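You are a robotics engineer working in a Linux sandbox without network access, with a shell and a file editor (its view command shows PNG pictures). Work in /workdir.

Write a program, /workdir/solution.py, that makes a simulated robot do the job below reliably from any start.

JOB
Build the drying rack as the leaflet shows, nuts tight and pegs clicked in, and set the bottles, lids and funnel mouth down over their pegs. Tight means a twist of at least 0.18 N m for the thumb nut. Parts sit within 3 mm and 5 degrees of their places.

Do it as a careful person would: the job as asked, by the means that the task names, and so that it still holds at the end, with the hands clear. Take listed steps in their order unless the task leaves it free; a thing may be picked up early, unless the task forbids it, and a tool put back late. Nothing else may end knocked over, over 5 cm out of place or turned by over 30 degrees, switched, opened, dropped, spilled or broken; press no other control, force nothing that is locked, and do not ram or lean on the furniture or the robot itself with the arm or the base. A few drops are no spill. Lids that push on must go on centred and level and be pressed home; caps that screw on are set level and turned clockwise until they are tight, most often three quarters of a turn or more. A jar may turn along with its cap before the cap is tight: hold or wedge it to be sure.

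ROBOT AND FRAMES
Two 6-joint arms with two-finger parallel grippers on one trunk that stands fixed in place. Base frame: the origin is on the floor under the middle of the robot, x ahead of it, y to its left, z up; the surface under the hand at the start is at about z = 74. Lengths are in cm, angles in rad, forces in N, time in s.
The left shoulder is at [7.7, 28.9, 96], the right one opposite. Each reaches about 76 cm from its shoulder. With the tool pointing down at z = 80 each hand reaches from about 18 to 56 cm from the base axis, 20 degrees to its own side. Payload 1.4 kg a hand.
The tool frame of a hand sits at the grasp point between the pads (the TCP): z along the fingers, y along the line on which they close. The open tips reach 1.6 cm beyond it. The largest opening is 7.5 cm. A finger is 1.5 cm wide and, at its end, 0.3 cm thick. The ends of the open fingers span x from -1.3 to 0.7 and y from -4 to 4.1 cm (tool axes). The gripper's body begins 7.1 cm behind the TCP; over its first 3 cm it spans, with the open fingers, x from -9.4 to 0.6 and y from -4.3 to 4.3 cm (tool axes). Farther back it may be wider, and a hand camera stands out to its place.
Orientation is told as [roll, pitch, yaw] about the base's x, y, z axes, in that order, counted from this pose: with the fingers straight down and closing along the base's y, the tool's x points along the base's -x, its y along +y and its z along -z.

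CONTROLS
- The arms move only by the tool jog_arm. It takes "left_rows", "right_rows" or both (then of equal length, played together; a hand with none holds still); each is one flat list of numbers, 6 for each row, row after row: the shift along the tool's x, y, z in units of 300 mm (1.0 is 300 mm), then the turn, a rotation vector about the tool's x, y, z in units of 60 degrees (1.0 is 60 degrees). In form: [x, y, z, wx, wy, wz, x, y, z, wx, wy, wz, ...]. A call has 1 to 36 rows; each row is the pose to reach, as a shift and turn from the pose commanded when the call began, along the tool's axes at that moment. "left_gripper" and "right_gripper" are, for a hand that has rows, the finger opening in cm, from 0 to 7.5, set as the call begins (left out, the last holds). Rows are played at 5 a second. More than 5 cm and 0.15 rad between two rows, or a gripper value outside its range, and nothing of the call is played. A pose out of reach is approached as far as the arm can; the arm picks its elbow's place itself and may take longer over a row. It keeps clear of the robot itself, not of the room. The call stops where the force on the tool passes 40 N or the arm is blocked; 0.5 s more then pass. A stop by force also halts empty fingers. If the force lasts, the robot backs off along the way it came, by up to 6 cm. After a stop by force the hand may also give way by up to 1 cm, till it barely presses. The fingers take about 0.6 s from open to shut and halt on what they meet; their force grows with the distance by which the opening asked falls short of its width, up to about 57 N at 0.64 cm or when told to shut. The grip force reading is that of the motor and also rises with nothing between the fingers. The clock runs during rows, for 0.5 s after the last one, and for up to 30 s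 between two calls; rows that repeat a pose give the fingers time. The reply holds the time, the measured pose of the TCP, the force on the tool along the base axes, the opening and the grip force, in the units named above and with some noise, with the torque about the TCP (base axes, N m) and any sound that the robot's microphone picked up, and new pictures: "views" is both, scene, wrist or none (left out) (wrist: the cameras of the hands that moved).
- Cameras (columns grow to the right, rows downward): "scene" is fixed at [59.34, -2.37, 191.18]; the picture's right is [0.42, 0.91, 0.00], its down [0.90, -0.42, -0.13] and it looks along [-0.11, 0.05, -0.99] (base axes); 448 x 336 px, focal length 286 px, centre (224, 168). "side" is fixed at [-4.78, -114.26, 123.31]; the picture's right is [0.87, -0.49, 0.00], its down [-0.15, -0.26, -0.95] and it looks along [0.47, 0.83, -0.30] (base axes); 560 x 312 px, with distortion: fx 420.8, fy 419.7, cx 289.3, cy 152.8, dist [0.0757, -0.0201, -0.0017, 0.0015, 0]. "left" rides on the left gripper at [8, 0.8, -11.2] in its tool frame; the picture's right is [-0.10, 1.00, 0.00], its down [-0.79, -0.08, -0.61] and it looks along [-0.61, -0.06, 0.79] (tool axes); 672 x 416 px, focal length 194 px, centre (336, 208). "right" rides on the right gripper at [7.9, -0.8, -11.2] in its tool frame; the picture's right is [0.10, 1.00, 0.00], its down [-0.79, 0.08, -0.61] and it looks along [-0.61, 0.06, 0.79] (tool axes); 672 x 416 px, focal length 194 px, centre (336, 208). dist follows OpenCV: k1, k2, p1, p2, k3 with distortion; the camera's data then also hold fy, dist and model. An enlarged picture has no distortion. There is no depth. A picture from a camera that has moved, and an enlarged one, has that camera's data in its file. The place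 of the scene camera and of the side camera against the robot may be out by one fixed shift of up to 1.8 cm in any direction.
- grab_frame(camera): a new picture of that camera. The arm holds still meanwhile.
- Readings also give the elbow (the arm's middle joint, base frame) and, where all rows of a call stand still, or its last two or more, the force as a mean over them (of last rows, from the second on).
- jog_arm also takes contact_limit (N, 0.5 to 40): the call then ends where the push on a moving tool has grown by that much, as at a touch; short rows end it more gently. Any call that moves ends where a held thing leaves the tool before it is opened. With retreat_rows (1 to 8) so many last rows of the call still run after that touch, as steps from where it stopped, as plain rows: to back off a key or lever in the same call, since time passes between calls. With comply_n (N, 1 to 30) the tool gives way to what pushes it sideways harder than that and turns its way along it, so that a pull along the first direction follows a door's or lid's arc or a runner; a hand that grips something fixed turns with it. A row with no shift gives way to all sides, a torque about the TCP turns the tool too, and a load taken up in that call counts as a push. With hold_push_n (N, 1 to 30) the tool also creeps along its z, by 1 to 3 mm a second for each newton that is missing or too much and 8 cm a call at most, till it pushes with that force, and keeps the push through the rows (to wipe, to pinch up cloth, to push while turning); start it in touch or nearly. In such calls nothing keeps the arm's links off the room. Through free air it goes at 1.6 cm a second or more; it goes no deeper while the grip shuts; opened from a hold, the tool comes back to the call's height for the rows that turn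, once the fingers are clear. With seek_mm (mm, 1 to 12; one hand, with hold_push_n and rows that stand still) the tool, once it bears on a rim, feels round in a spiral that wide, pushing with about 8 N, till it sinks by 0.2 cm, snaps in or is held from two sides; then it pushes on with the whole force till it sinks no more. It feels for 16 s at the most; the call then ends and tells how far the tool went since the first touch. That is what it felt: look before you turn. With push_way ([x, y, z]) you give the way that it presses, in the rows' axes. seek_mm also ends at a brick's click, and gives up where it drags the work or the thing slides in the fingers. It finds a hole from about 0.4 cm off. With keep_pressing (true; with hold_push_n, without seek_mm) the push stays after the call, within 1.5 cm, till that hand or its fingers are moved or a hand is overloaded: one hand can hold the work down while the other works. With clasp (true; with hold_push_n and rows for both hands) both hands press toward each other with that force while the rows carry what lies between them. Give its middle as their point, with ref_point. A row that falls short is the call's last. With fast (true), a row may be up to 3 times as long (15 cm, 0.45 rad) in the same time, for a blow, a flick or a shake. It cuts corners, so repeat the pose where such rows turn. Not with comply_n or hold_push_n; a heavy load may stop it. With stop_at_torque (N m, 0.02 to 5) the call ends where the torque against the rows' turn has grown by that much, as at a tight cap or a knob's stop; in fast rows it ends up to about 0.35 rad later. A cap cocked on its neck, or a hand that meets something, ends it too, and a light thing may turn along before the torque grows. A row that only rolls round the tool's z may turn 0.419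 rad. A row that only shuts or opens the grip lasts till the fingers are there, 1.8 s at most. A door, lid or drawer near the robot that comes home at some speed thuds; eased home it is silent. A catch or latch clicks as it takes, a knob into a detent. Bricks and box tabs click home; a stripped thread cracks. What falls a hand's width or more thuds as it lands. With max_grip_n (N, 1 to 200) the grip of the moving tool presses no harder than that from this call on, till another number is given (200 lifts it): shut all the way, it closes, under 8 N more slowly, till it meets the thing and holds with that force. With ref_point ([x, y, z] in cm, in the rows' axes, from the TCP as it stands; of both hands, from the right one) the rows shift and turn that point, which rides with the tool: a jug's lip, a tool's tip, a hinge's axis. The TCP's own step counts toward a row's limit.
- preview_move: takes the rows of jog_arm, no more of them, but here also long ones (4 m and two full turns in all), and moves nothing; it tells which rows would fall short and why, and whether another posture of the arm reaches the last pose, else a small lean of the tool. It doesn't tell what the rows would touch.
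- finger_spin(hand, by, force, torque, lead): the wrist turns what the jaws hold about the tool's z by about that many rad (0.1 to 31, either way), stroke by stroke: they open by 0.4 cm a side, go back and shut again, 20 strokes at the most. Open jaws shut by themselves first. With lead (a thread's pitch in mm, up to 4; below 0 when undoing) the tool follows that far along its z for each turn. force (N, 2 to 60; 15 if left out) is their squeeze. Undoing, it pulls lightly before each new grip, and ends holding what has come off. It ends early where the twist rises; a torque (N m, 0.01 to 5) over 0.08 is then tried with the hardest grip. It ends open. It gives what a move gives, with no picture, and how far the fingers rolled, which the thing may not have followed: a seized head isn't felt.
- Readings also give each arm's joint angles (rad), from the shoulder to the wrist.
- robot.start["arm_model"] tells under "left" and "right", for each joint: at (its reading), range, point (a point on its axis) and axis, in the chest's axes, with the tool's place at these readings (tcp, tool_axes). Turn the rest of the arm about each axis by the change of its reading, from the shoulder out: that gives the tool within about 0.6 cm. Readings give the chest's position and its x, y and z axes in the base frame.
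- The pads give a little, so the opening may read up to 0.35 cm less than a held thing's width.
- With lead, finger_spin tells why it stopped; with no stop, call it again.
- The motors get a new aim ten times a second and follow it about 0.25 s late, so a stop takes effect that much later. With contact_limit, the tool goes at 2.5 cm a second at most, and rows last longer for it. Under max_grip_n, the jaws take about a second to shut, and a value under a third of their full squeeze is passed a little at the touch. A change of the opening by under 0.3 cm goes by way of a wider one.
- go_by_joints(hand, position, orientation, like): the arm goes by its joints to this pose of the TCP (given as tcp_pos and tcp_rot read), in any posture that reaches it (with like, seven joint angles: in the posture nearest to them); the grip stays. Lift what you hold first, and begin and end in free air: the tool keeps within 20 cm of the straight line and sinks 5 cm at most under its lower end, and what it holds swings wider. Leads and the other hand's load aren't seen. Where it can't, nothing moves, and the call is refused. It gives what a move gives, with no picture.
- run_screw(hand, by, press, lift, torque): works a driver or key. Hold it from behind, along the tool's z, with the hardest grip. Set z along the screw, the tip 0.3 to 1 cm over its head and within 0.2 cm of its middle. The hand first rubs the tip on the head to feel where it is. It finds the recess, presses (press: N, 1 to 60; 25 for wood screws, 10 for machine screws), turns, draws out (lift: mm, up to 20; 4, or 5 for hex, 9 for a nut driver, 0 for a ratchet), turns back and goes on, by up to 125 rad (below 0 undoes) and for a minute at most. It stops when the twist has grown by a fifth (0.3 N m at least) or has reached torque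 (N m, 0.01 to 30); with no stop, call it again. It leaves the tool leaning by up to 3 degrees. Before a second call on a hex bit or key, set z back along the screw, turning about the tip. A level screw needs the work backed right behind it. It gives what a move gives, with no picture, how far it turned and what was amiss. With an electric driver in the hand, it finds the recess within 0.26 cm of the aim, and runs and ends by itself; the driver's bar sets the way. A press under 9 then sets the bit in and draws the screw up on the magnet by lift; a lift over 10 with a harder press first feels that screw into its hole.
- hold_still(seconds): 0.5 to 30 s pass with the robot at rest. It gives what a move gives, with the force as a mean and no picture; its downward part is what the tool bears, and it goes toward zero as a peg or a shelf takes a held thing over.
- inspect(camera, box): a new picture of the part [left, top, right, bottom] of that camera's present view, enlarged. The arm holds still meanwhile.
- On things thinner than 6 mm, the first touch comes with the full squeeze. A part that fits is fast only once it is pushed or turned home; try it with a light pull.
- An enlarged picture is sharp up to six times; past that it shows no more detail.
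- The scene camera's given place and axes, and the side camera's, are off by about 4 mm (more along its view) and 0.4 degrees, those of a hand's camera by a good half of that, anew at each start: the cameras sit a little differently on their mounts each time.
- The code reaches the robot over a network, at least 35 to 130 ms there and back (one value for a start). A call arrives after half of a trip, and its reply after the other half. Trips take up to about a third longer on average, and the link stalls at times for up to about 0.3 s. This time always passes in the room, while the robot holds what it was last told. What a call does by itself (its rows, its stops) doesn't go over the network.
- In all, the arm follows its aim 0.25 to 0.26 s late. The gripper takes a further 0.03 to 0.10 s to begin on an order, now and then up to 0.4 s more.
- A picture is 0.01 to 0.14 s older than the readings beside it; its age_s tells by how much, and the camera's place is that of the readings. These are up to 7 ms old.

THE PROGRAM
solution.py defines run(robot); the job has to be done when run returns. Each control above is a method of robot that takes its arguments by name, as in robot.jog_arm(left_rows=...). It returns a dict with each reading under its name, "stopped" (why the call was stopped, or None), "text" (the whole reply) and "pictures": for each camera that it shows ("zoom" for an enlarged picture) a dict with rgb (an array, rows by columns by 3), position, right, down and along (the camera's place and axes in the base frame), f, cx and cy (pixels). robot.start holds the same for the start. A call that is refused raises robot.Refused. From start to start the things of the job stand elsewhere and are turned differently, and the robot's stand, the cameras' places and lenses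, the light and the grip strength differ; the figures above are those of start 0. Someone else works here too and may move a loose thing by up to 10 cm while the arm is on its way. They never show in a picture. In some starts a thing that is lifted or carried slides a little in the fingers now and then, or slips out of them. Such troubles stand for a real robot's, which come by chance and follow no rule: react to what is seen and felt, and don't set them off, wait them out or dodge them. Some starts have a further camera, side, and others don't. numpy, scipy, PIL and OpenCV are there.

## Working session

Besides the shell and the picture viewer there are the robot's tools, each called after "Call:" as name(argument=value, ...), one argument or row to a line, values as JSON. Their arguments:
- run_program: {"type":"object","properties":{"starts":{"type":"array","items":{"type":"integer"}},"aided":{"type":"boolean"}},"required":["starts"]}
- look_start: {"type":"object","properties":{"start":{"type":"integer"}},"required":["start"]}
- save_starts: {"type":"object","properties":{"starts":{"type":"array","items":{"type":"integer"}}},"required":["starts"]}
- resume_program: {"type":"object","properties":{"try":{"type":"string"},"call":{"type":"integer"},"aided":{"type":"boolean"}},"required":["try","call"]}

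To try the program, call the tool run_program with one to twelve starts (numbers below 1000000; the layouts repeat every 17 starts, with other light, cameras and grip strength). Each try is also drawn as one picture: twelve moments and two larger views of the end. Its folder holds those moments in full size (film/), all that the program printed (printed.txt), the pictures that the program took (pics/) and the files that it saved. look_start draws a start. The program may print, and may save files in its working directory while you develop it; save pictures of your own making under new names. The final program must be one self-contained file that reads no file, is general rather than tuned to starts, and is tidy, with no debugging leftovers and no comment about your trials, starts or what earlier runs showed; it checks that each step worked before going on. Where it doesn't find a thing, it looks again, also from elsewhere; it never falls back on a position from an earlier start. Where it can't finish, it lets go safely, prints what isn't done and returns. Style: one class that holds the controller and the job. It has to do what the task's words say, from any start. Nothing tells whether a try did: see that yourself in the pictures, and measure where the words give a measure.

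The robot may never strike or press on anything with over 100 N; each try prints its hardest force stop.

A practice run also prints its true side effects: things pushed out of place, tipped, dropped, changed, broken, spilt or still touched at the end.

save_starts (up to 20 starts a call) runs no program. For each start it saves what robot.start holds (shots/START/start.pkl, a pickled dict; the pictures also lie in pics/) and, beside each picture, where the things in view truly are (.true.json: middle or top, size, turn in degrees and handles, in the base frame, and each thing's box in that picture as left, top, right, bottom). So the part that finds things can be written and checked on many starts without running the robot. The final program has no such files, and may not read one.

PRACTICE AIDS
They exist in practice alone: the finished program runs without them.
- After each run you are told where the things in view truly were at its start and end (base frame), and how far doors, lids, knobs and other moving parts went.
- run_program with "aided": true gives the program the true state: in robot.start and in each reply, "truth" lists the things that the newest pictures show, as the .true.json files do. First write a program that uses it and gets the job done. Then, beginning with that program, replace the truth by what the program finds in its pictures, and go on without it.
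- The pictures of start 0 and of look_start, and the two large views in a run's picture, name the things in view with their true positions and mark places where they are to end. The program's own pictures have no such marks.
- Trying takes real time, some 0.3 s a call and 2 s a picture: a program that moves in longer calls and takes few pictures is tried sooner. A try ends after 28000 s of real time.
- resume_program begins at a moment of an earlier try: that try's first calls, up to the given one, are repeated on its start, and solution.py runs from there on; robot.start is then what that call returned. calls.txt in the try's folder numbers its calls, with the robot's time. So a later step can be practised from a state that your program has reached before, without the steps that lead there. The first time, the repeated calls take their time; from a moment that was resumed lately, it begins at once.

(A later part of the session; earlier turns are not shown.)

```bash
cd /workdir && wc -l src/* && cat dev/build.sh && cat dev/dbg.py
```

```text
ctx 8: invert=np.linalg.inv fixed rack drift; fit_closely
    46 src/10_head.py
    79 src/15_helpers.py
   135 src/17_shapes.py
    30 src/20_init.py
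   208 src/30_arm.py
   216 src/40_vision.py
    90 src/45_calib.py
   139 src/50_find.py
   147 src/55_survey.py
   163 src/60_plan.py
   260 src/70_hand.py
   219 src/80_job.py
     3 src/99_run.py
  1735 total
#!/bin/bash
# usage: build.sh [tail.py]  -> /workdir/solution.py ; always writes dev/sol.py (no tail)
cd /workdir; cat src/[0-9]*.py > dev/sol.py
if [ -n "$1" ]; then if [ "$1" = final ]; then cp dev/sol.py solution.py; else cat dev/sol.py "$@" > solution.py; fi; fi
python3 -m py_compile dev/sol.py


import sys,pickle,time,traceback,os
np.set_printoptions(precision=2,suppress=True,linewidth=200)
class Counting:
    def __init__(s,r): s.r=r;s.n=0;s.start=r.start;s.Refused=r.Refused
    def __getattr__(s,k):
        f=getattr(s.r,k)
        def g(**a):
            s.n+=1;return f(**a)
        return g
class Dev(DryingRack):
    shown=0
    def log(s,*w):
        print(f"[{s.reply.get('time_s',0):.0f}s #{s.robot.n}]",*[round(float(x),3) if isinstance(x,(float,np.floating)) else ' '.join(str(x).split()) for x in w],file=s.out,flush=True)
    def show(s,view,thing,fit,tag):
        s.shown+=1;old=thing.pose
        s.log(f'  ({s.shown})',tag,thing.kind,'score',round(fit.score,2),fit.points,'moved',difference(fit.pose,old)*[1,1,1,57,57,57] if old is not None else '')
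        im=view.rgb.copy();P=s.outline(SHAPES[thing.kind],fit.pose,view)[0];P=P[~s.covered(view,P,thing)]
        for u in s.project(view,P)[0]: cv2.circle(im,tuple(np.rint((u-.5)*16).astype(int)),14,(255,0,255),-1,cv2.LINE_AA,4)
        cv2.putText(im,f'{s.shown} {tag} {fit.score:.2f}',(4,18),0,.6,(255,255,0),2)
        os.makedirs('dbg',exist_ok=True);cv2.imwrite(f'dbg/{s.shown:03d}.jpg',im[...,::-1])
        d=lambda x:{k:v for k,v in vars(x).items() if k not in('arm','rgb','hands')}
        pickle.dump(dict(view=d(view),rgb=cv2.imencode('.png',view.rgb)[1],hands=[p for _,p in view.hands],arm=view.arm and view.arm.name,kind=thing.kind,tag=tag,guess=old,pose=fit.pose,score=fit.score,things=[(t.kind,t.pose) for t in s.things if t is not thing]),open(f'dbg/{s.shown:03d}.pkl','wb'))
    def save(s,name):
        views=s.__dict__.pop('views',None)
        if views:
            for v in views: v.rgb=cv2.imencode('.png',v.rgb)[1]
            pickle.dump((s.arms,s.scene_error,s.things,views),open(name+'.pkl','wb'))
        pickle.dump({k:v for k,v in vars(s).items() if k not in('robot','out','reply','grasp_sets')},open(f'state_{name}.pkl','wb'));s.log('SAVED',name,'call',s.robot.n)
def start(robot,state=None):
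    robot=Counting(robot)
    if state:
        s=Dev.__new__(Dev);s.__dict__.update(pickle.load(open(state,'rb')));s.robot=robot;s.grasp_sets={};s.reply=robot.start;s.heard='';[s.__dict__.setdefault(k,v) for k,v in dict(empty_places=[],tried=[],shunned=[],done={},rounds=1).items()];[a.__dict__.setdefault('drag',np.zeros(6)) for a in s.arms.values()];s.deck=next(t for t in s.things if t.kind=='deck')
    else: s=Dev(robot)
    s.out=open('out.txt','w');return s
def steps(s): s.work()
def run(robot):
    s=None
    try: s=begin(robot);steps(s)
    except Exception: traceback.print_exc(file=s.out if s else sys.stdout)
    if s: s.log('END');s.out.close()
def begin(robot): return start(robot)
def resume(robot,*paths):
    # picks the saved state whose joints match the robot's
    def miss(p):
        A=pickle.load(open('/workdir/runs/'+p+'.pkl','rb'))['arms']
        return sum(np.linalg.norm(DryingRack.joint_frames(n,a.joints)[-1][:3,3]-robot.start.get(n+'_tcp_pos',0)) for n,a in A.items())
    return start(robot,'/workdir/runs/'+min(paths,key=miss)+'.pkl')
```

```bash
cd /workdir && cat src/10_head* src/15_helpers* src/20_init* src/30_arm*
```

```text
"""Builds the drying rack with two soft arms and puts the bottles, funnel and lids on it.

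Lengths are in cm and angles in rad. Poses are 4 x 4 matrices in the base frame. A round part's
frame has its origin in the end that is to point down, and its z along the part.
"""
import itertools
from collections import Counter
from contextlib import suppress
from types import SimpleNamespace as Record

import cv2
import numpy as np
from numpy.linalg import inv as invert
from scipy.optimize import least_squares
from scipy.spatial import ConvexHull
from scipy.spatial.transform import Rotation

DEG = np.pi / 180
UP = np.array([0.0, 0.0, 1.0])
TABLE = 74.0
CELL = 0.25
DICE = np.random.default_rng(0).standard_normal((600, 6)) * np.linspace(0, 1.4, 600)[:, None]
GRID = np.stack(np.meshgrid(np.arange(12, 88, CELL), np.arange(-78, 78, CELL), indexing="ij"), -1)

# The arms. Joints are counted alike on both: yaw, shoulder, elbow, wrist pitch, wrist yaw, roll.
SIDE = {"left": 1.0, "right": -1.0}
LINKS = np.array([[0, 0, 0], [2, 0, 0], [0, 0, 26.4], [24.5, 0, 6], [7.4, 0, 0], [0, 0, 0]], float)
JOINT_AXES = (2, 1, 1, 1, 2, 0)
JOINT_LOW = np.array([-1.9, -1.53, -1.06, -1.535, -1.535, -2.055])
JOINT_HIGH = np.array([1.9, 2.05, 1.48, 1.535, 1.535, 2.055])
FLANGE = np.array([[0, 0, 1, 16.63], [0, 1, 0, 0], [-1, 0, 0, -4.4], [0, 0, 0, 1]], float)
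FINGERS_DOWN = np.diag([-1.0, 1.0, -1.0])
LINK_MASSES = (0.0, 1.24, 0.85, 0.46, 0.35, 0.65)  # kg
STIFFNESS = np.array([80.0, 80.0, 80.0, 20.0, 20.0, 9.0])  # N m / rad
DEAD_BAND = np.array([0.23, 0.22, 0.24, 0.38, 0.34, 0.32]) * DEG  # of an unloaded joint, from its friction
LOAD_BAND = 0.06 * DEG  # added to that per N m
FLEX = np.array([0.0, 0.05, 0.1, 0.6, 0.6, 0.0]) * DEG  # unread bending per N m
YAW_PLAY = 0.16 * DEG  # unread backlash of the first joint, to either side
BASE_TILT = np.array([0, 0, 0, 0, -0.8 * DEG, 0])
PARKED = np.array([1.15, -0.25, 0.35, 1.25, 0.0, 0.0])
# From where a hand looks the table over: ahead of and beside the pan, height, yaw outward and tilt.
STATIONS = ((-19, 44, 95, 10, 0), (-5, 38, 94, 45, 25), (1, 34, 94, 0, 25), (-6, 28, 95, -65, 15), (-5, 18, 94, -20, 25),
            (-12, 14, 94, 45, 20), (-20, 16, 96, -15, 0))
CAMERAS = {"left": [7.96, 0.78, -11.21, -0.496, -0.548, 1.602], "right": [7.94, -0.79, -11.16, -0.533, -0.484, 1.415]}



def unit(v):
    return v / np.sqrt((v * v).sum(-1, keepdims=True) + 1e-24)


def turn(vector):
    """The rotation matrices of rotation vectors."""
    return Rotation.from_rotvec(vector).as_matrix()


def frame(position=(0, 0, 0), rotation=np.eye(3)):
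    """Poses from positions and rotation matrices."""
    position, rotation = np.asarray(position, float), np.asarray(rotation, float)
    pose = np.zeros(np.broadcast_shapes(position.shape[:-1], rotation.shape[:-2]) + (4, 4))
    pose[..., :3, :3], pose[..., :3, 3], pose[..., 3, 3] = rotation, position, 1
    return pose


def carry(pose, points):
    """Points given in a pose's frame, in the frame that the pose is given in."""
    points = np.asarray(points, float)
    moved = np.atleast_2d(points) @ np.swapaxes(pose[..., :3, :3], -1, -2) + pose[..., None, :3, 3]
    return moved[..., 0, :] if points.ndim == 1 else moved


def raised(pose, height):
    return frame(height * UP) @ pose


def nudged(pose, step):
    """A pose shifted by step[:3] and turned about its own origin by step[3:], in base axes."""
    step = np.asarray(step, float)
    return frame(pose[..., :3, 3] + step[..., :3], turn(step[..., 3:]) @ pose[..., :3, :3])


def difference(goal, pose):
    """The step that nudges pose into goal."""
    spin = Rotation.from_matrix(goal[..., :3, :3] @ np.swapaxes(pose[..., :3, :3], -1, -2))
    return np.concatenate([goal[..., :3, 3] - pose[..., :3, 3], spin.as_rotvec()], -1)


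def along(position, axis):
    """A pose whose z is the given axis."""
    axis = unit(np.asarray(axis, float))
    side = unit(np.cross([0, 1, 0] if abs(axis[2]) > 0.9 else UP, axis))
    return frame(position, np.stack([side, np.cross(axis, side), axis], 1))


def level(x, y, z, yaw=0.0):
    return frame([x, y, z], turn(yaw * UP))


def yaw_of(pose):
    return np.arctan2(pose[1, 0], pose[0, 0])


def spread(shift, spin, rise=None, yaw=None):
    """The covariance of a pose from its deviations: sideways, tilting, and up and about the vertical."""
    return np.diag(np.square([shift, shift, shift if rise is None else rise, spin, spin, spin if yaw is None else yaw]))


def swung(doubt, pivot, pose):
    """The covariance of a pose that rides on a pivot with this covariance."""
    lever = np.eye(6)
    lever[:3, 3:] = np.cross(np.eye(3), pose[:3, 3] - pivot[:3, 3]).T
    return lever @ doubt @ lever.T


def disc(radius):
    """A round patch of the grid's cells."""
    return cv2.getStructuringElement(cv2.MORPH_ELLIPSE, (2 * round(radius / CELL) + 1,) * 2)


def peaks(values, apart, count, least):
    """The indices of the highest local maxima of a map."""
    tops = np.argwhere((values >= cv2.dilate(values, np.ones((2 * apart + 1,) * 2, np.uint8))) & (values > least))
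    return tops[np.argsort(-values[tuple(tops.T)])[:count]]


class Failed(Exception):
    """A step of the job could not be done."""


class Mishap(Exception):
    """Something went otherwise than planned, and is worth another try."""


class DryingRack:
    """The controller and the job."""

    def __init__(self, robot):
        self.robot = robot
        self.arms = {name: Record(name=name, joints=np.zeros(6), offsets=np.zeros(6), base=np.zeros(6), mount=np.zeros(6), play=0.0,
                                  camera=nudged(np.eye(4), CAMERAS[name]), bias=np.zeros(6), drag=np.zeros(6), lean=np.zeros(6), held=None, adrift=False) for name in SIDE}
        self.heard = ""
        self.scene_error = np.zeros(6)
        self.things = [Record(kind="stand", pose=np.eye(4), state="fixed")]
        self.pan = self.deck = None
        self.done, self.rounds = {}, 0
        self.empty_places, self.tried, self.shunned = [], [], []
        self.grasp_sets = {}
        self.lenses = {}
        self.read(robot.start)
        for name, arm in self.arms.items():
            arm.command, arm.play = arm.joints.copy(), 0.0
            self.lenses[name] = self.keep(robot.start["pictures"][name], arm)
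            arm.lens_place = carry(invert(self.forward(name, arm.joints)), self.lenses[name].told[:3, 3])
        self.lenses["scene"] = self.keep(robot.start["pictures"]["scene"])

    # ------------------------------------------------------------------ kinematics

    @staticmethod
    def joint_frames(hand, joints):
        """The frames of the six joints and, last, of the tool. Works on stacks of postures."""
        joints = np.asarray(joints, float)
        pose, frames = frame([6, 30 * SIDE[hand], 96]), []
        for index, axis in enumerate(JOINT_AXES):
            link = frame(np.broadcast_to(LINKS[index], joints.shape[:-1] + (3,)))
            a, b = (axis + 1) % 3, (axis + 2) % 3
            link[..., a, a] = link[..., b, b] = np.cos(joints[..., index])
            link[..., b, a] = np.sin(joints[..., index])
            link[..., a, b] = -link[..., b, a]
            pose = pose @ link
            frames.append(pose)
        return frames + [pose @ FLANGE]

    def forward(self, hand, joints):
        return self.joint_frames(hand, joints)[-1]

    @staticmethod
    def inverse(hand, tool):
        """The joint angles that give tool poses, and how far these keep from the joints' ends."""
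        wrist = (tool @ invert(FLANGE))[..., :3, 3] - [6, 30 * SIDE[hand], 96]
        yaw = np.arctan2(wrist[..., 1], wrist[..., 0])
        cos, sin = np.cos(yaw), np.sin(yaw)
        x, y, z = (tool[..., :3, index] for index in range(3))
        swing = np.arcsin(np.clip(cos * z[..., 1] - sin * z[..., 0], -1, 1))
        pitch = np.arctan2(-z[..., 2], cos * z[..., 0] + sin * z[..., 1])
        normal = np.stack([np.sin(pitch) * cos, np.sin(pitch) * sin, np.cos(pitch)], -1)
        roll = np.arctan2((y * normal).sum(-1), -(x * normal).sum(-1))
        out = np.hypot(wrist[..., 0], wrist[..., 1]) - LINKS[1, 0] - LINKS[4, 0] * np.cos(pitch)
        high = wrist[..., 2] + LINKS[4, 0] * np.sin(pitch)
        upper, lower = np.linalg.norm(LINKS[2:4], axis=1)
        bend = np.arccos(np.clip((out ** 2 + high ** 2 - upper ** 2 - lower ** 2) / (2 * upper * lower), -1, 1))
        shoulder = np.arctan2(out, high) - np.arctan2(lower * np.sin(bend), upper + lower * np.cos(bend))
        elbow = bend - np.arctan2(LINKS[3, 0], LINKS[3, 2])
        joints = np.stack([yaw, shoulder, elbow, pitch - shoulder - elbow, swing, roll], -1)
        return joints, np.minimum(joints - JOINT_LOW, JOINT_HIGH - joints).min(-1)

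    def jacobian(self, hand, joints, point):
        """Shift (cm) of a point given in the tool's frame, and the tool's turn, per rad of each joint."""
        frames = self.joint_frames(hand, joints)
        axes = np.array([frames[index][:3, axis] for index, axis in enumerate(JOINT_AXES)])
        levers = carry(frames[6], point) - np.array([pose[:3, 3] for pose in frames[:6]])
        return np.hstack([np.cross(axes, levers), axes]).T

    def loads(self, hand, joints):
        """The torque of the arm's own weight on each joint."""
        frames = self.joint_frames(hand, joints)
        origins = [pose[..., :3, 3] for pose in frames]
        middles = [(origins[index] + origins[index + 1]) / 2 for index in range(5)]
        middles.append(carry(frames[5], [7, 0, 0]))
        torques = []
        for index, axis in enumerate(JOINT_AXES):
            moment = sum(LINK_MASSES[k] * (middles[k] - origins[index]) for k in range(index, 6))
            torques.append((np.cross(moment, -0.0981 * UP) * frames[index][..., :3, axis]).sum(-1))
        return np.stack(torques, -1)

    def true_joints(self, arm, joints):
        return joints + arm.offsets + FLEX * self.loads(arm.name, joints) + np.eye(6)[0] * arm.play

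    @staticmethod
    def footing(arm):
        """What takes an arm from where it is told to stand to where it truly stands."""
        foot = frame([6, 30 * SIDE[arm.name], 96])
        return nudged(foot, arm.base + BASE_TILT) @ invert(foot)

    def tool(self, arm, joints=None):
        """Where the tool truly is, now or at these joint readings."""
        return self.footing(arm) @ self.forward(arm.name, self.true_joints(arm, arm.joints if joints is None else joints))

    def joints_for(self, arm, tool):
        """The joint readings at which the tool truly has these poses, and their room to the ends."""
        joints, room = self.inverse(arm.name, invert(self.footing(arm)) @ tool)
        joints = joints - arm.offsets - FLEX * self.loads(arm.name, joints)
        return joints, np.minimum(room + 0.05, np.minimum(joints - JOINT_LOW, JOINT_HIGH - joints).min(-1))

    # ------------------------------------------------------------------ motion

    def note_joints(self, arm, joints):
        arm.play = np.clip(arm.play - (joints[0] - arm.joints[0]), -YAW_PLAY, YAW_PLAY)
        arm.joints = joints

    def read(self, reply):
        """Takes in the readings of a reply."""
        self.reply = reply if "time_s" in reply else self.reply
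        self.heard += "".join(line for line in reply["text"].lower().splitlines() if "heard" in line)
        for name, arm in self.arms.items():
            if name + "_tcp_pos" in reply:
                rotation = Rotation.from_euler("xyz", reply[name + "_tcp_rot"]).as_matrix() @ FINGERS_DOWN
                self.note_joints(arm, self.inverse(name, frame(reply[name + "_tcp_pos"], rotation))[0])
                arm.gap, arm.angles = reply[name + "_finger_gap"], reply[name + "_joint angles"]
                arm.force = np.array(reply[name + "_ft_force"])
                arm.moment = np.array(reply[name + "_moment"])
        return reply

    def play(self, arm, commands, grip=None, **options):
        """Sends joint commands, one a row, as rows of jog_arm. Tells whether all of them ran."""
        commands = np.clip(np.atleast_2d(commands), JOINT_LOW, JOINT_HIGH)
        poses = self.forward(arm.name, np.vstack([arm.command, commands]))
        steps = difference(poses[1:], poses[:-1])
        pieces = np.ceil(np.maximum(np.linalg.norm(steps[:, :3], axis=1) / 4.8,
                                    np.linalg.norm(steps[:, 3:], axis=1) / 0.144) + 1e-6).astype(int)
        commands = np.vstack([np.linspace(a, b, count + 1)[1:] for a, b, count
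                              in zip(np.vstack([arm.command, commands]), commands, pieces)])
        if grip is not None:
            options[arm.name + "_gripper"] = float(np.clip(grip, 0, 7.5))
        while len(commands):
            poses = invert(self.forward(arm.name, arm.command)) @ self.forward(arm.name, commands[:36])
            rows = difference(poses, np.eye(4))
            far = np.flatnonzero(np.linalg.norm(rows[:, 3:], axis=1) > 2.7)
            rows = rows[:far[0]] if len(far) else rows
            options[arm.name + "_rows"] = (rows / np.repeat([30, 60 * DEG], 3)).ravel().tolist()
            reply = self.read(self.robot.jog_arm(**options))
            arm.command, commands = commands[len(rows) - 1], commands[len(rows):]
            if reply["stopped"] or "out of reach" in reply["text"]:
                self.log("STOP", reply["stopped"], "|", [line for line in reply["text"].splitlines() if "reach" in line or "stop" in line])
                arm.command, arm.bias, arm.lean, arm.adrift = arm.joints.copy(), np.zeros(6), np.zeros(6), True
                if "stop_at_torque" in options:
                    return False
                raise Mishap(reply["stopped"] or "a pose was out of reach")
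        return True

    def bands(self, arm, joints):
        """By how much friction makes each joint trail its command."""
        return DEAD_BAND + LOAD_BAND * np.abs(self.loads(arm.name, joints)) + arm.drag

    def follow(self, arm, path, speed=20.0, grip=None, rest=0, push=None, **options):
        """Moves through postures, easing in and out, with the command led ahead of the friction.

        Push is a point on the tool and the downward forces there at the start and the end, in N.
        """
        path = np.vstack([arm.joints, path])
        dense = np.vstack([path[:1]] + [np.linspace(a, b, 7)[1:] for a, b in zip(path, path[1:])])
        poses = self.forward(arm.name, dense)
        steps = difference(poses[1:], poses[:-1])
        clock = np.r_[0, np.cumsum(1e-6 + np.maximum(np.linalg.norm(steps[:, :3], axis=1) / speed,
                                                     np.linalg.norm(steps[:, 3:], axis=1) / 0.68))]
        ramp = min(0.5, clock[-1])
        times = np.linspace(0, clock[-1] + ramp, int(np.ceil((clock[-1] + ramp) * 5)) + 1)[1:]
        done = (times ** 2 - np.maximum(times - ramp, 0) ** 2 - np.maximum(times - clock[-1], 0) ** 2) / (2 * ramp)
        wanted = np.stack([np.interp(done, clock, dense[:, index]) for index in range(6)], 1)
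        commands, turning_point, lean = [], arm.joints.copy(), arm.lean.copy()
        for joints, band in zip(wanted, self.bands(arm, wanted)):
            moved = np.abs(joints - turning_point) > 0.035 * DEG
            lean = np.where(moved, np.sign(joints - turning_point), lean)
            turning_point = np.where(moved, joints, turning_point)
            commands.append(joints + arm.bias + lean * band)
        commands = np.array(commands + commands[-1:] * rest)
        if push is not None:
            forces = np.interp(np.arange(1, len(commands) + 1), [0, max(1, len(commands) - 1)], push[1:])
            for command, force in zip(commands, forces):
                command += force * self.torques(arm, command, push[0]) / STIFFNESS
        if not self.play(arm, commands, grip, **options):
            return False
        arm.lean = lean
        if push is None and rest:
            miss = np.clip(wanted[-1] - arm.joints, -0.5 * DEG, 0.5 * DEG) * (np.abs(path[-1] - path[0]) > 0.5 * DEG)
            self.log("~", arm.name, speed, rest, np.degrees([wanted[-1] - arm.joints, path[-1] - path[0], arm.bias, arm.drag, wanted[-1]]).ravel(), lean)
            arm.bias, arm.drag = arm.bias + 0.08 * miss, arm.drag + 0.08 * miss * lean
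        return True

    def line(self, arm, goal, start=None):
        """The postures on a straight way of the tool."""
        start = self.tool(arm) if start is None else start
        step = difference(goal, start)
        count = 1 + int(np.linalg.norm(step[:3]) / 1.5 + np.linalg.norm(step[3:]) / 0.15)
        path = self.joints_for(arm, nudged(start, np.arange(1, count + 1)[:, None] / count * step))[0]
        shift = path[-1, 0] - arm.joints[0] - arm.play
        path[:, 0] -= -np.sign(shift) * YAW_PLAY if abs(shift) > 0.035 * DEG else arm.play
        return path

    def slide(self, arm, goal, speed=8.0, **options):
        return self.follow(arm, self.line(arm, goal), speed, **options)

    def settle(self, arm, goal, within=0.17, tries=4):
        """Goes straight to a goal in free air, and corrects the tool's place till it is this near."""
        self.slide(arm, goal, 6.0, rest=1)
        for _ in range(tries):
            self.log("settle", difference(goal, self.tool(arm))[:3])
            if np.linalg.norm((goal - self.tool(arm))[:3, 3]) < within:
                break
            miss = self.line(arm, goal)[-1] - arm.joints
            lean = np.where(np.abs(miss) > 0.05 * DEG, np.sign(miss), arm.lean)
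            step = np.where(lean == arm.lean, miss, 1.7 * lean * self.bands(arm, arm.joints) - miss) * (np.abs(miss) > 0.05 * DEG)
            self.play(arm, [arm.command + step] * 2)
            arm.lean = lean

    def torques(self, arm, joints, point):
        """The joints' torques with which a point on the tool presses down with 1 N."""
        return -self.jacobian(arm.name, joints, point)[2] / 100

    def fingers(self, arm, gap, **options):
        self.play(arm, [arm.command] * 2, gap, **options)

    def anchor(self, arm):
        """Makes the pose that the robot holds as commanded known again. Only in free air."""
        tool = self.forward(arm.name, arm.joints)
        angles = Rotation.from_matrix(tool[:3, :3] @ FINGERS_DOWN).as_euler("xyz")
        command = arm.joints.copy()
        try:
            self.read(self.robot.go_by_joints(hand=arm.name, position=tool[:3, 3].tolist(), orientation=angles.tolist(),
                                              like=arm.angles))
        except self.robot.Refused:
            return
        arm.command, arm.bias, arm.lean, arm.adrift = command, np.zeros(6), np.zeros(6), False
```

```bash
cd /workdir && cat src/70_hand.py
```

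```text
    # ------------------------------------------------------------------ measuring from close by

    def close_up(self, arm, thing, margin, more=()):
        """An enlarged picture of a thing, with a margin round it and more points in it."""
        points = np.vstack([carry(thing.pose, SHAPES[thing.kind].corners[::5])] + list(more))
        return self.look(arm, (points[:, None] + margin * np.vstack([np.eye(3), -np.eye(3)])).reshape(-1, 3))

    def fit_closely(self, thing, guess, doubt, view):
        """Fits a part to a close-up, the more loosely the larger it is."""
        return self.locate(thing, guess, doubt, [view], 5, np.clip(0.016 * SHAPES[thing.kind].radius, 0.015, 0.035), 0.6)

    @staticmethod
    def refit(thing, pose):
        """Gives a thing a new pose, which for a round part leaves its spin about its axis as it was."""
        between = pose[:3, :3].T @ thing.pose[:3, :3]
        spin = np.arctan2(between[1, 0] - between[0, 1], between[0, 0] + between[1, 1])
        thing.pose = pose if thing.kind == "deck" else pose @ level(0, 0, 0, spin)

    def floor_under(self, thing, point):
        return point[2] - self.headroom(frame(point), np.zeros((1, 3)), self.relief(thing, thing.pose), (0,))[0]

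    def examine(self, arm, thing, shift):
        """Measures a resting part from close by. Tells whether it is about where it was thought to be."""
        view = self.close_up(arm, thing, 1.0 + 2 * shift)
        if thing.kind == "deck":
            fit = self.locate(thing, thing.pose, spread(shift, 0.005, 0.15, 0.02), [view], 5)
        else:
            fit = self.fit_closely(thing, thing.pose, spread(shift, 0.07, 0.2), view)
            if thing.kind == "short peg" and fit.pose[2, 2] < 0.7:
                other = self.fit_closely(thing, self.flipped(thing.kind, fit.pose) @ frame(0.3 * UP), spread(0.2, 0.07), view)
                self.log("flip", fit.score, other.score)
                fit = other if other.score > fit.score + 0.03 else fit
            elif fit.pose[2, 2] > np.cos(7 * DEG):
                middle = carry(fit.pose, BULGES[thing.kind] * UP)
                floor = self.floor_under(thing, middle)
                guess = level(middle[0], middle[1], floor if abs(floor - fit.pose[2, 3]) < 0.45 else fit.pose[2, 3])
                upright = self.fit_closely(thing, guess, spread(0.2, 0.004, 0.1), view)
                fit = upright if upright.score > fit.score - 0.05 else fit
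        self.show(view, thing, fit, "examine")
        if self.merit(fit) < CLOSE[thing.kind]:
            return False
        self.refit(thing, fit.pose)
        return True

    def grips(self, arm):
        """Whether the fingers still have the part between them."""
        return arm.gap > arm.held.width - 0.55

    def gauge(self, arm, view=None):
        """Measures how the held part sits in the fingers."""
        thing, tool = arm.held, self.tool(arm)
        if not self.grips(arm):
            raise Mishap(f"the {thing.kind} slipped out")
        thing.pose = tool @ thing.grip
        view = view or self.close_up(arm, thing, 1.2)
        axes = np.kron(np.eye(2), tool[:3, :3])
        for slip in (1, 4):
            doubt = np.diag(np.square([0.12 * slip, 0.08, 0.12 * slip, 0.02, 0.035 * slip, 0.02]))
            fit = self.fit_closely(thing, thing.pose, swung(axes @ doubt @ axes.T, tool, thing.pose), view)
            self.show(view, thing, fit, "gauge")
            if self.merit(fit) > CLOSE[thing.kind]:
                self.refit(thing, fit.pose)
                thing.grip = invert(tool) @ thing.pose
                return

    def sight_rack(self, views):
        """Moves the rack and all that is on it to where a hand's camera sees it from its present posture."""
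        deck = self.deck
        guess = level(*deck.pose[:2, 3], TABLE + DECK_HEIGHT, yaw_of(deck.pose))
        for shift, yaw in ((0.3, 0.01), (1.5, 0.08)):
            doubt = swung(spread(0.2, 0.01), views[0].eye, guess) + spread(shift, 0, 0, yaw)
            fit = self.locate(deck, guess, doubt, views, 5, riders=self.riders(deck))
            self.show(views[-1], deck, fit, "rack")
            if self.merit(fit) > 0.3:
                self.move_rack(fit.pose @ invert(deck.pose))
                return
        raise Mishap("the rack is not where it was")

    def survey_part(self, arm, thing, place):
        """Measures a part on the rack, and gives how far it is from a place: aside, above and leaning."""
        views = [self.look(arm), self.close_up(arm, thing, 1.8)]
        self.sight_rack(views)
        fit = self.fit_closely(thing, thing.pose, spread(0.15, 0.03, 0.2), views[1])
        self.show(views[1], thing, fit, "check")
        if self.merit(fit) < 0.8 * CLOSE[thing.kind]:
            raise Mishap(f"the {thing.kind} is not where it was put")
        self.refit(thing, fit.pose)
        miss = invert(self.deck.pose @ place) @ thing.pose
        self.log("sits", thing.kind, miss[:3, 3], np.degrees(miss[:2, 2]))
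        return np.linalg.norm(miss[:2, 3]), miss[2, 3], np.arctan2(np.linalg.norm(miss[:2, 2]), miss[2, 2])

    # ------------------------------------------------------------------ taking and putting

    def carried_points(self, arm):
        """Points on a hand and on what it holds, in the tool's frame."""
        points = [BODY_POINTS, self.both_fingers(np.vstack([TIP_POINTS[::3], ROOT_POINTS]), max(arm.gap, 4))]
        if arm.held is not None:
            points += [carry(arm.held.grip, skin(piece, 2.0)) for piece in SHAPES[arm.held.kind].pieces]
        return np.vstack(points)

    def travel(self, arm, goal, grip=None):
        """Goes up, across over everything and down to a pose of the tool."""
        relief, points = {2.0: np.maximum(self.relief(arm.held)[2.0], TABLE + 6.5)}, self.carried_points(arm)
        ends, columns, ways = (self.tool(arm), goal), [], []
        for pose in ends:
            joints, room = self.joints_for(arm, frame(np.arange(0, 25, 1.5)[:, None] * UP) @ pose)
            columns.append(joints[:max(1, np.argmin(np.r_[room, -1] > 0.01))])
        for lift, fold in itertools.product((-99, 0, 3, 6, 9, 12, 16, 21), (0.0, 0.5, 1.0)):
            top = min(pose[2, 3] for pose in ends) + lift
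            up, down = (joints[:1 + max(0, int((top - pose[2, 3]) / 1.5))] for joints, pose in zip(columns, ends))
            shares = np.linspace(0, 1, 25)[1:-1, None]
            across = up[-1] + shares * (down[-1] - up[-1])
            across[:, 1:4] += fold * np.sin(np.pi * shares) * (PARKED - across)[:, 1:4]
            spare = self.headroom(self.tool(arm, across), points, relief, (2.0,))[0].min()
            ways.append((min(spare, 2.0), -len(ways), np.vstack([up[1:], across, down[::-1]])))
            if spare >= 2.0:
                break
        spare, _, path = max(ways, key=lambda way: way[:2])
        self.log("travel", arm.name, len(ways), round(spare, 1), np.degrees(path[-1]).round())
        self.follow(arm, path, grip=grip, rest=4)

    def park(self, arm):
        joints = PARKED * [SIDE[arm.name], 1, 1, 1, 1, 1]
        if np.abs(arm.joints - joints).max() > 0.1:
            self.travel(arm, self.tool(arm, joints))

    def reach_in(self, arm, goal, grip=None):
        """Travels to a pose once the other arm is out of the way."""
        self.park(next(other for other in self.arms.values() if other is not arm))
        self.travel(arm, goal, grip)

    def rise(self, arm, height):
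        """Goes straight up into free air."""
        self.slide(arm, raised(self.tool(arm), height), 6.0, rest=2)
        if arm.adrift:
            self.anchor(arm)

    @staticmethod
    def height_over(thing, tool):
        """How far the hand must rise from this pose for its fingertips to be above a thing."""
        top = carry(thing.pose, SHAPES[thing.kind].corners)[:, 2].max()
        return max(3.0, top + 1.5 - carry(tool, TIP_POINTS)[:, 2].min())

    @staticmethod
    def holding(arm, pose):
        """The tool's pose that puts the held part at pose."""
        return pose @ invert(arm.held.grip)

    def pick(self, move):
        """Takes a part up, unless it lies so far off that the move must be planned anew."""
        thing, arm = move.thing, move.arm
        thing.pose = move.start
        over = self.height_over(thing, thing.pose @ move.grasp)
        self.reach_in(arm, raised(thing.pose @ move.grasp, over), move.width + move.play)
        if not self.examine(arm, thing, 0.35):
            self.empty_places.append((thing.kind, thing.pose[:3, 3]))
            raise Mishap(f"the {thing.kind} is not where it was")
        relief = self.relief(thing, thing.pose)
        planned, found = self.strain(arm, np.array([move.start, thing.pose]) @ move.grasp, np.full(2, move.width), relief, move.play, 3.5)
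        if found > planned + 0.7 or np.linalg.norm((thing.pose - move.start)[:3, 3]) > 1.2:
            return
        self.slide(arm, raised(thing.pose @ move.grasp, over - 0.7))
        self.slide(arm, raised(thing.pose @ move.grasp, 0.5), 6.0, rest=2)
        self.examine(arm, thing, 0.1)
        self.settle(arm, thing.pose @ move.grasp)
        self.log("at grasp", difference(thing.pose @ move.grasp, self.tool(arm)) * [1, 1, 1, 57, 57, 57])
        if np.linalg.norm((thing.pose @ move.grasp - self.tool(arm))[:3, 3]) > 0.45:
            raise Mishap(f"the hand is kept off the {thing.kind}")
        self.fingers(arm, move.width + 0.2)
        thing.grip, thing.width = invert(self.tool(arm)) @ thing.pose, move.width
        thing.home, thing.returns = thing.pose, 0
        self.fingers(arm, 0.0)
        self.log("shut", arm.gap, move.width)
        if abs(arm.gap - move.width + 0.1) > 0.45:
            self.fingers(arm, move.width + move.play)
            raise Mishap(f"the fingers missed the {thing.kind}")
        arm.held = thing
        self.rise(arm, 3.5)
        self.gauge(arm)

    def relax(self, arm):
        """Takes the push off the hand where it is."""
        arm.lean = np.zeros(6)
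        self.follow(arm, [arm.joints])

    def release(self, arm):
        """Opens the fingers and goes straight up till they are clear of the part."""
        thing = arm.held
        self.relax(arm)
        thing.pose, arm.held = self.tool(arm) @ thing.grip, None
        self.fingers(arm, thing.width + NARROW)
        self.rise(arm, self.height_over(thing, self.tool(arm)))

    def set_down(self, arm, pose):
        """Lowers the held part the last bit onto what is under it, and lets it go."""
        thing = arm.held
        self.settle(arm, self.holding(arm, raised(pose, 0.45)), 0.1)
        self.slide(arm, self.holding(arm, raised(pose, -0.1)), 2.0, push=(thing.grip[:3, 3], 0, 1.2), rest=1)
        self.log("set down", difference(self.tool(arm) @ thing.grip, pose) * [1, 1, 1, 57, 57, 57])
        self.release(arm)

    def put_down(self, arm, pose):
        """Puts the held part on the table."""
        thing = arm.held
        self.travel(arm, self.holding(arm, raised(pose, 3.0)))
        self.gauge(arm)
        self.set_down(arm, pose)
        thing.pose = pose

    def fetch(self, kind, goal):
        """Takes up a part so that it can go to a goal, gripping it anew on the way if need be.

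        Gives the arm that holds it, and the goal with the spin that suits this arm.
        """
        for _ in range(9):
            holder = next((arm for arm in self.arms.values() if arm.held), None)
            loose = [thing for thing in self.things if thing.kind == kind and thing.state == "loose"]
            loose = [thing for thing in loose if np.linalg.norm(thing.pose[:3, 3] - goal[:3, 3]) < 3] or loose
            move = self.choose([holder.held] if holder else loose, goal, holder) if loose else None
            if move is None:
                raise Mishap(f"no {kind} was found within reach")
            self.log("move", kind, move.arm.name, round(move.cost, 1), "final" if move.final else move.end[:3, 2:].T,
                     move.thing.pose[:3, 3], move.grasp[:3, 2:].T)
            if holder is None:
                self.tried.append(move)
                self.pick(move)
            elif move.final:
                return holder, move.end
            else:
                self.put_down(holder, move.end)
        raise Mishap(f"the {kind} could not be gripped well")

    def line_up(self, arm, place, heights):
        """Lowers the held part over a place in the deck's frame, measuring both at each height. Gives the goal."""
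        thing = arm.held
        for height in heights:
            self.slide(arm, self.holding(arm, raised(self.deck.pose @ place, height)), 6.0, rest=3)
            thing.pose = self.tool(arm) @ thing.grip
            views = [self.look(arm), self.close_up(arm, thing, 1.5, [(self.deck.pose @ place)[:3, 3]])]
            self.gauge(arm, views[1])
            self.sight_rack(views)
            self.log("miss", height, difference(raised(self.deck.pose @ place, height), thing.pose) * [1, 1, 1, 57, 57, 57])
        return self.deck.pose @ place

    def tap_in(self, arm, goal, entry, sunk, force=7.0):
        """Moves the held part round in widening circles on the rim of its place, tapping it down, till it sinks in."""
        thing, pose = arm.held, raised(goal, entry)
        ends = np.array(STUD_HOLES if thing.kind == "deck" else [(0, 0, 0)])
        for count, radius in enumerate((0.08, 0.18, 0.28, 0.2, 0.38, 0.48)):
            offsets = np.vstack([np.zeros((0 if count else 4, 3)), circle(12 if radius < 0.2 else 18) * radius])
            pushes = np.r_[np.resize([-2.0, force], len(offsets)), force, force]
            commands = self.joints_for(arm, self.holding(arm, frame(np.r_[offsets, offsets[[-1, -1]]]) @ pose))[0] + arm.bias
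            self.play(arm, commands + pushes[:, None] * self.torques(arm, commands[0], thing.grip[:3, 3]) / STIFFNESS)
            arm.lean = np.zeros(6)
            thing.pose = self.tool(arm) @ thing.grip
            self.log("tapped", radius, difference(thing.pose, goal) * [1, 1, 1, 57, 57, 57])
            if (carry(thing.pose, ends) - carry(goal, ends))[:, 2].max() < sunk:
                return True
        return False
```

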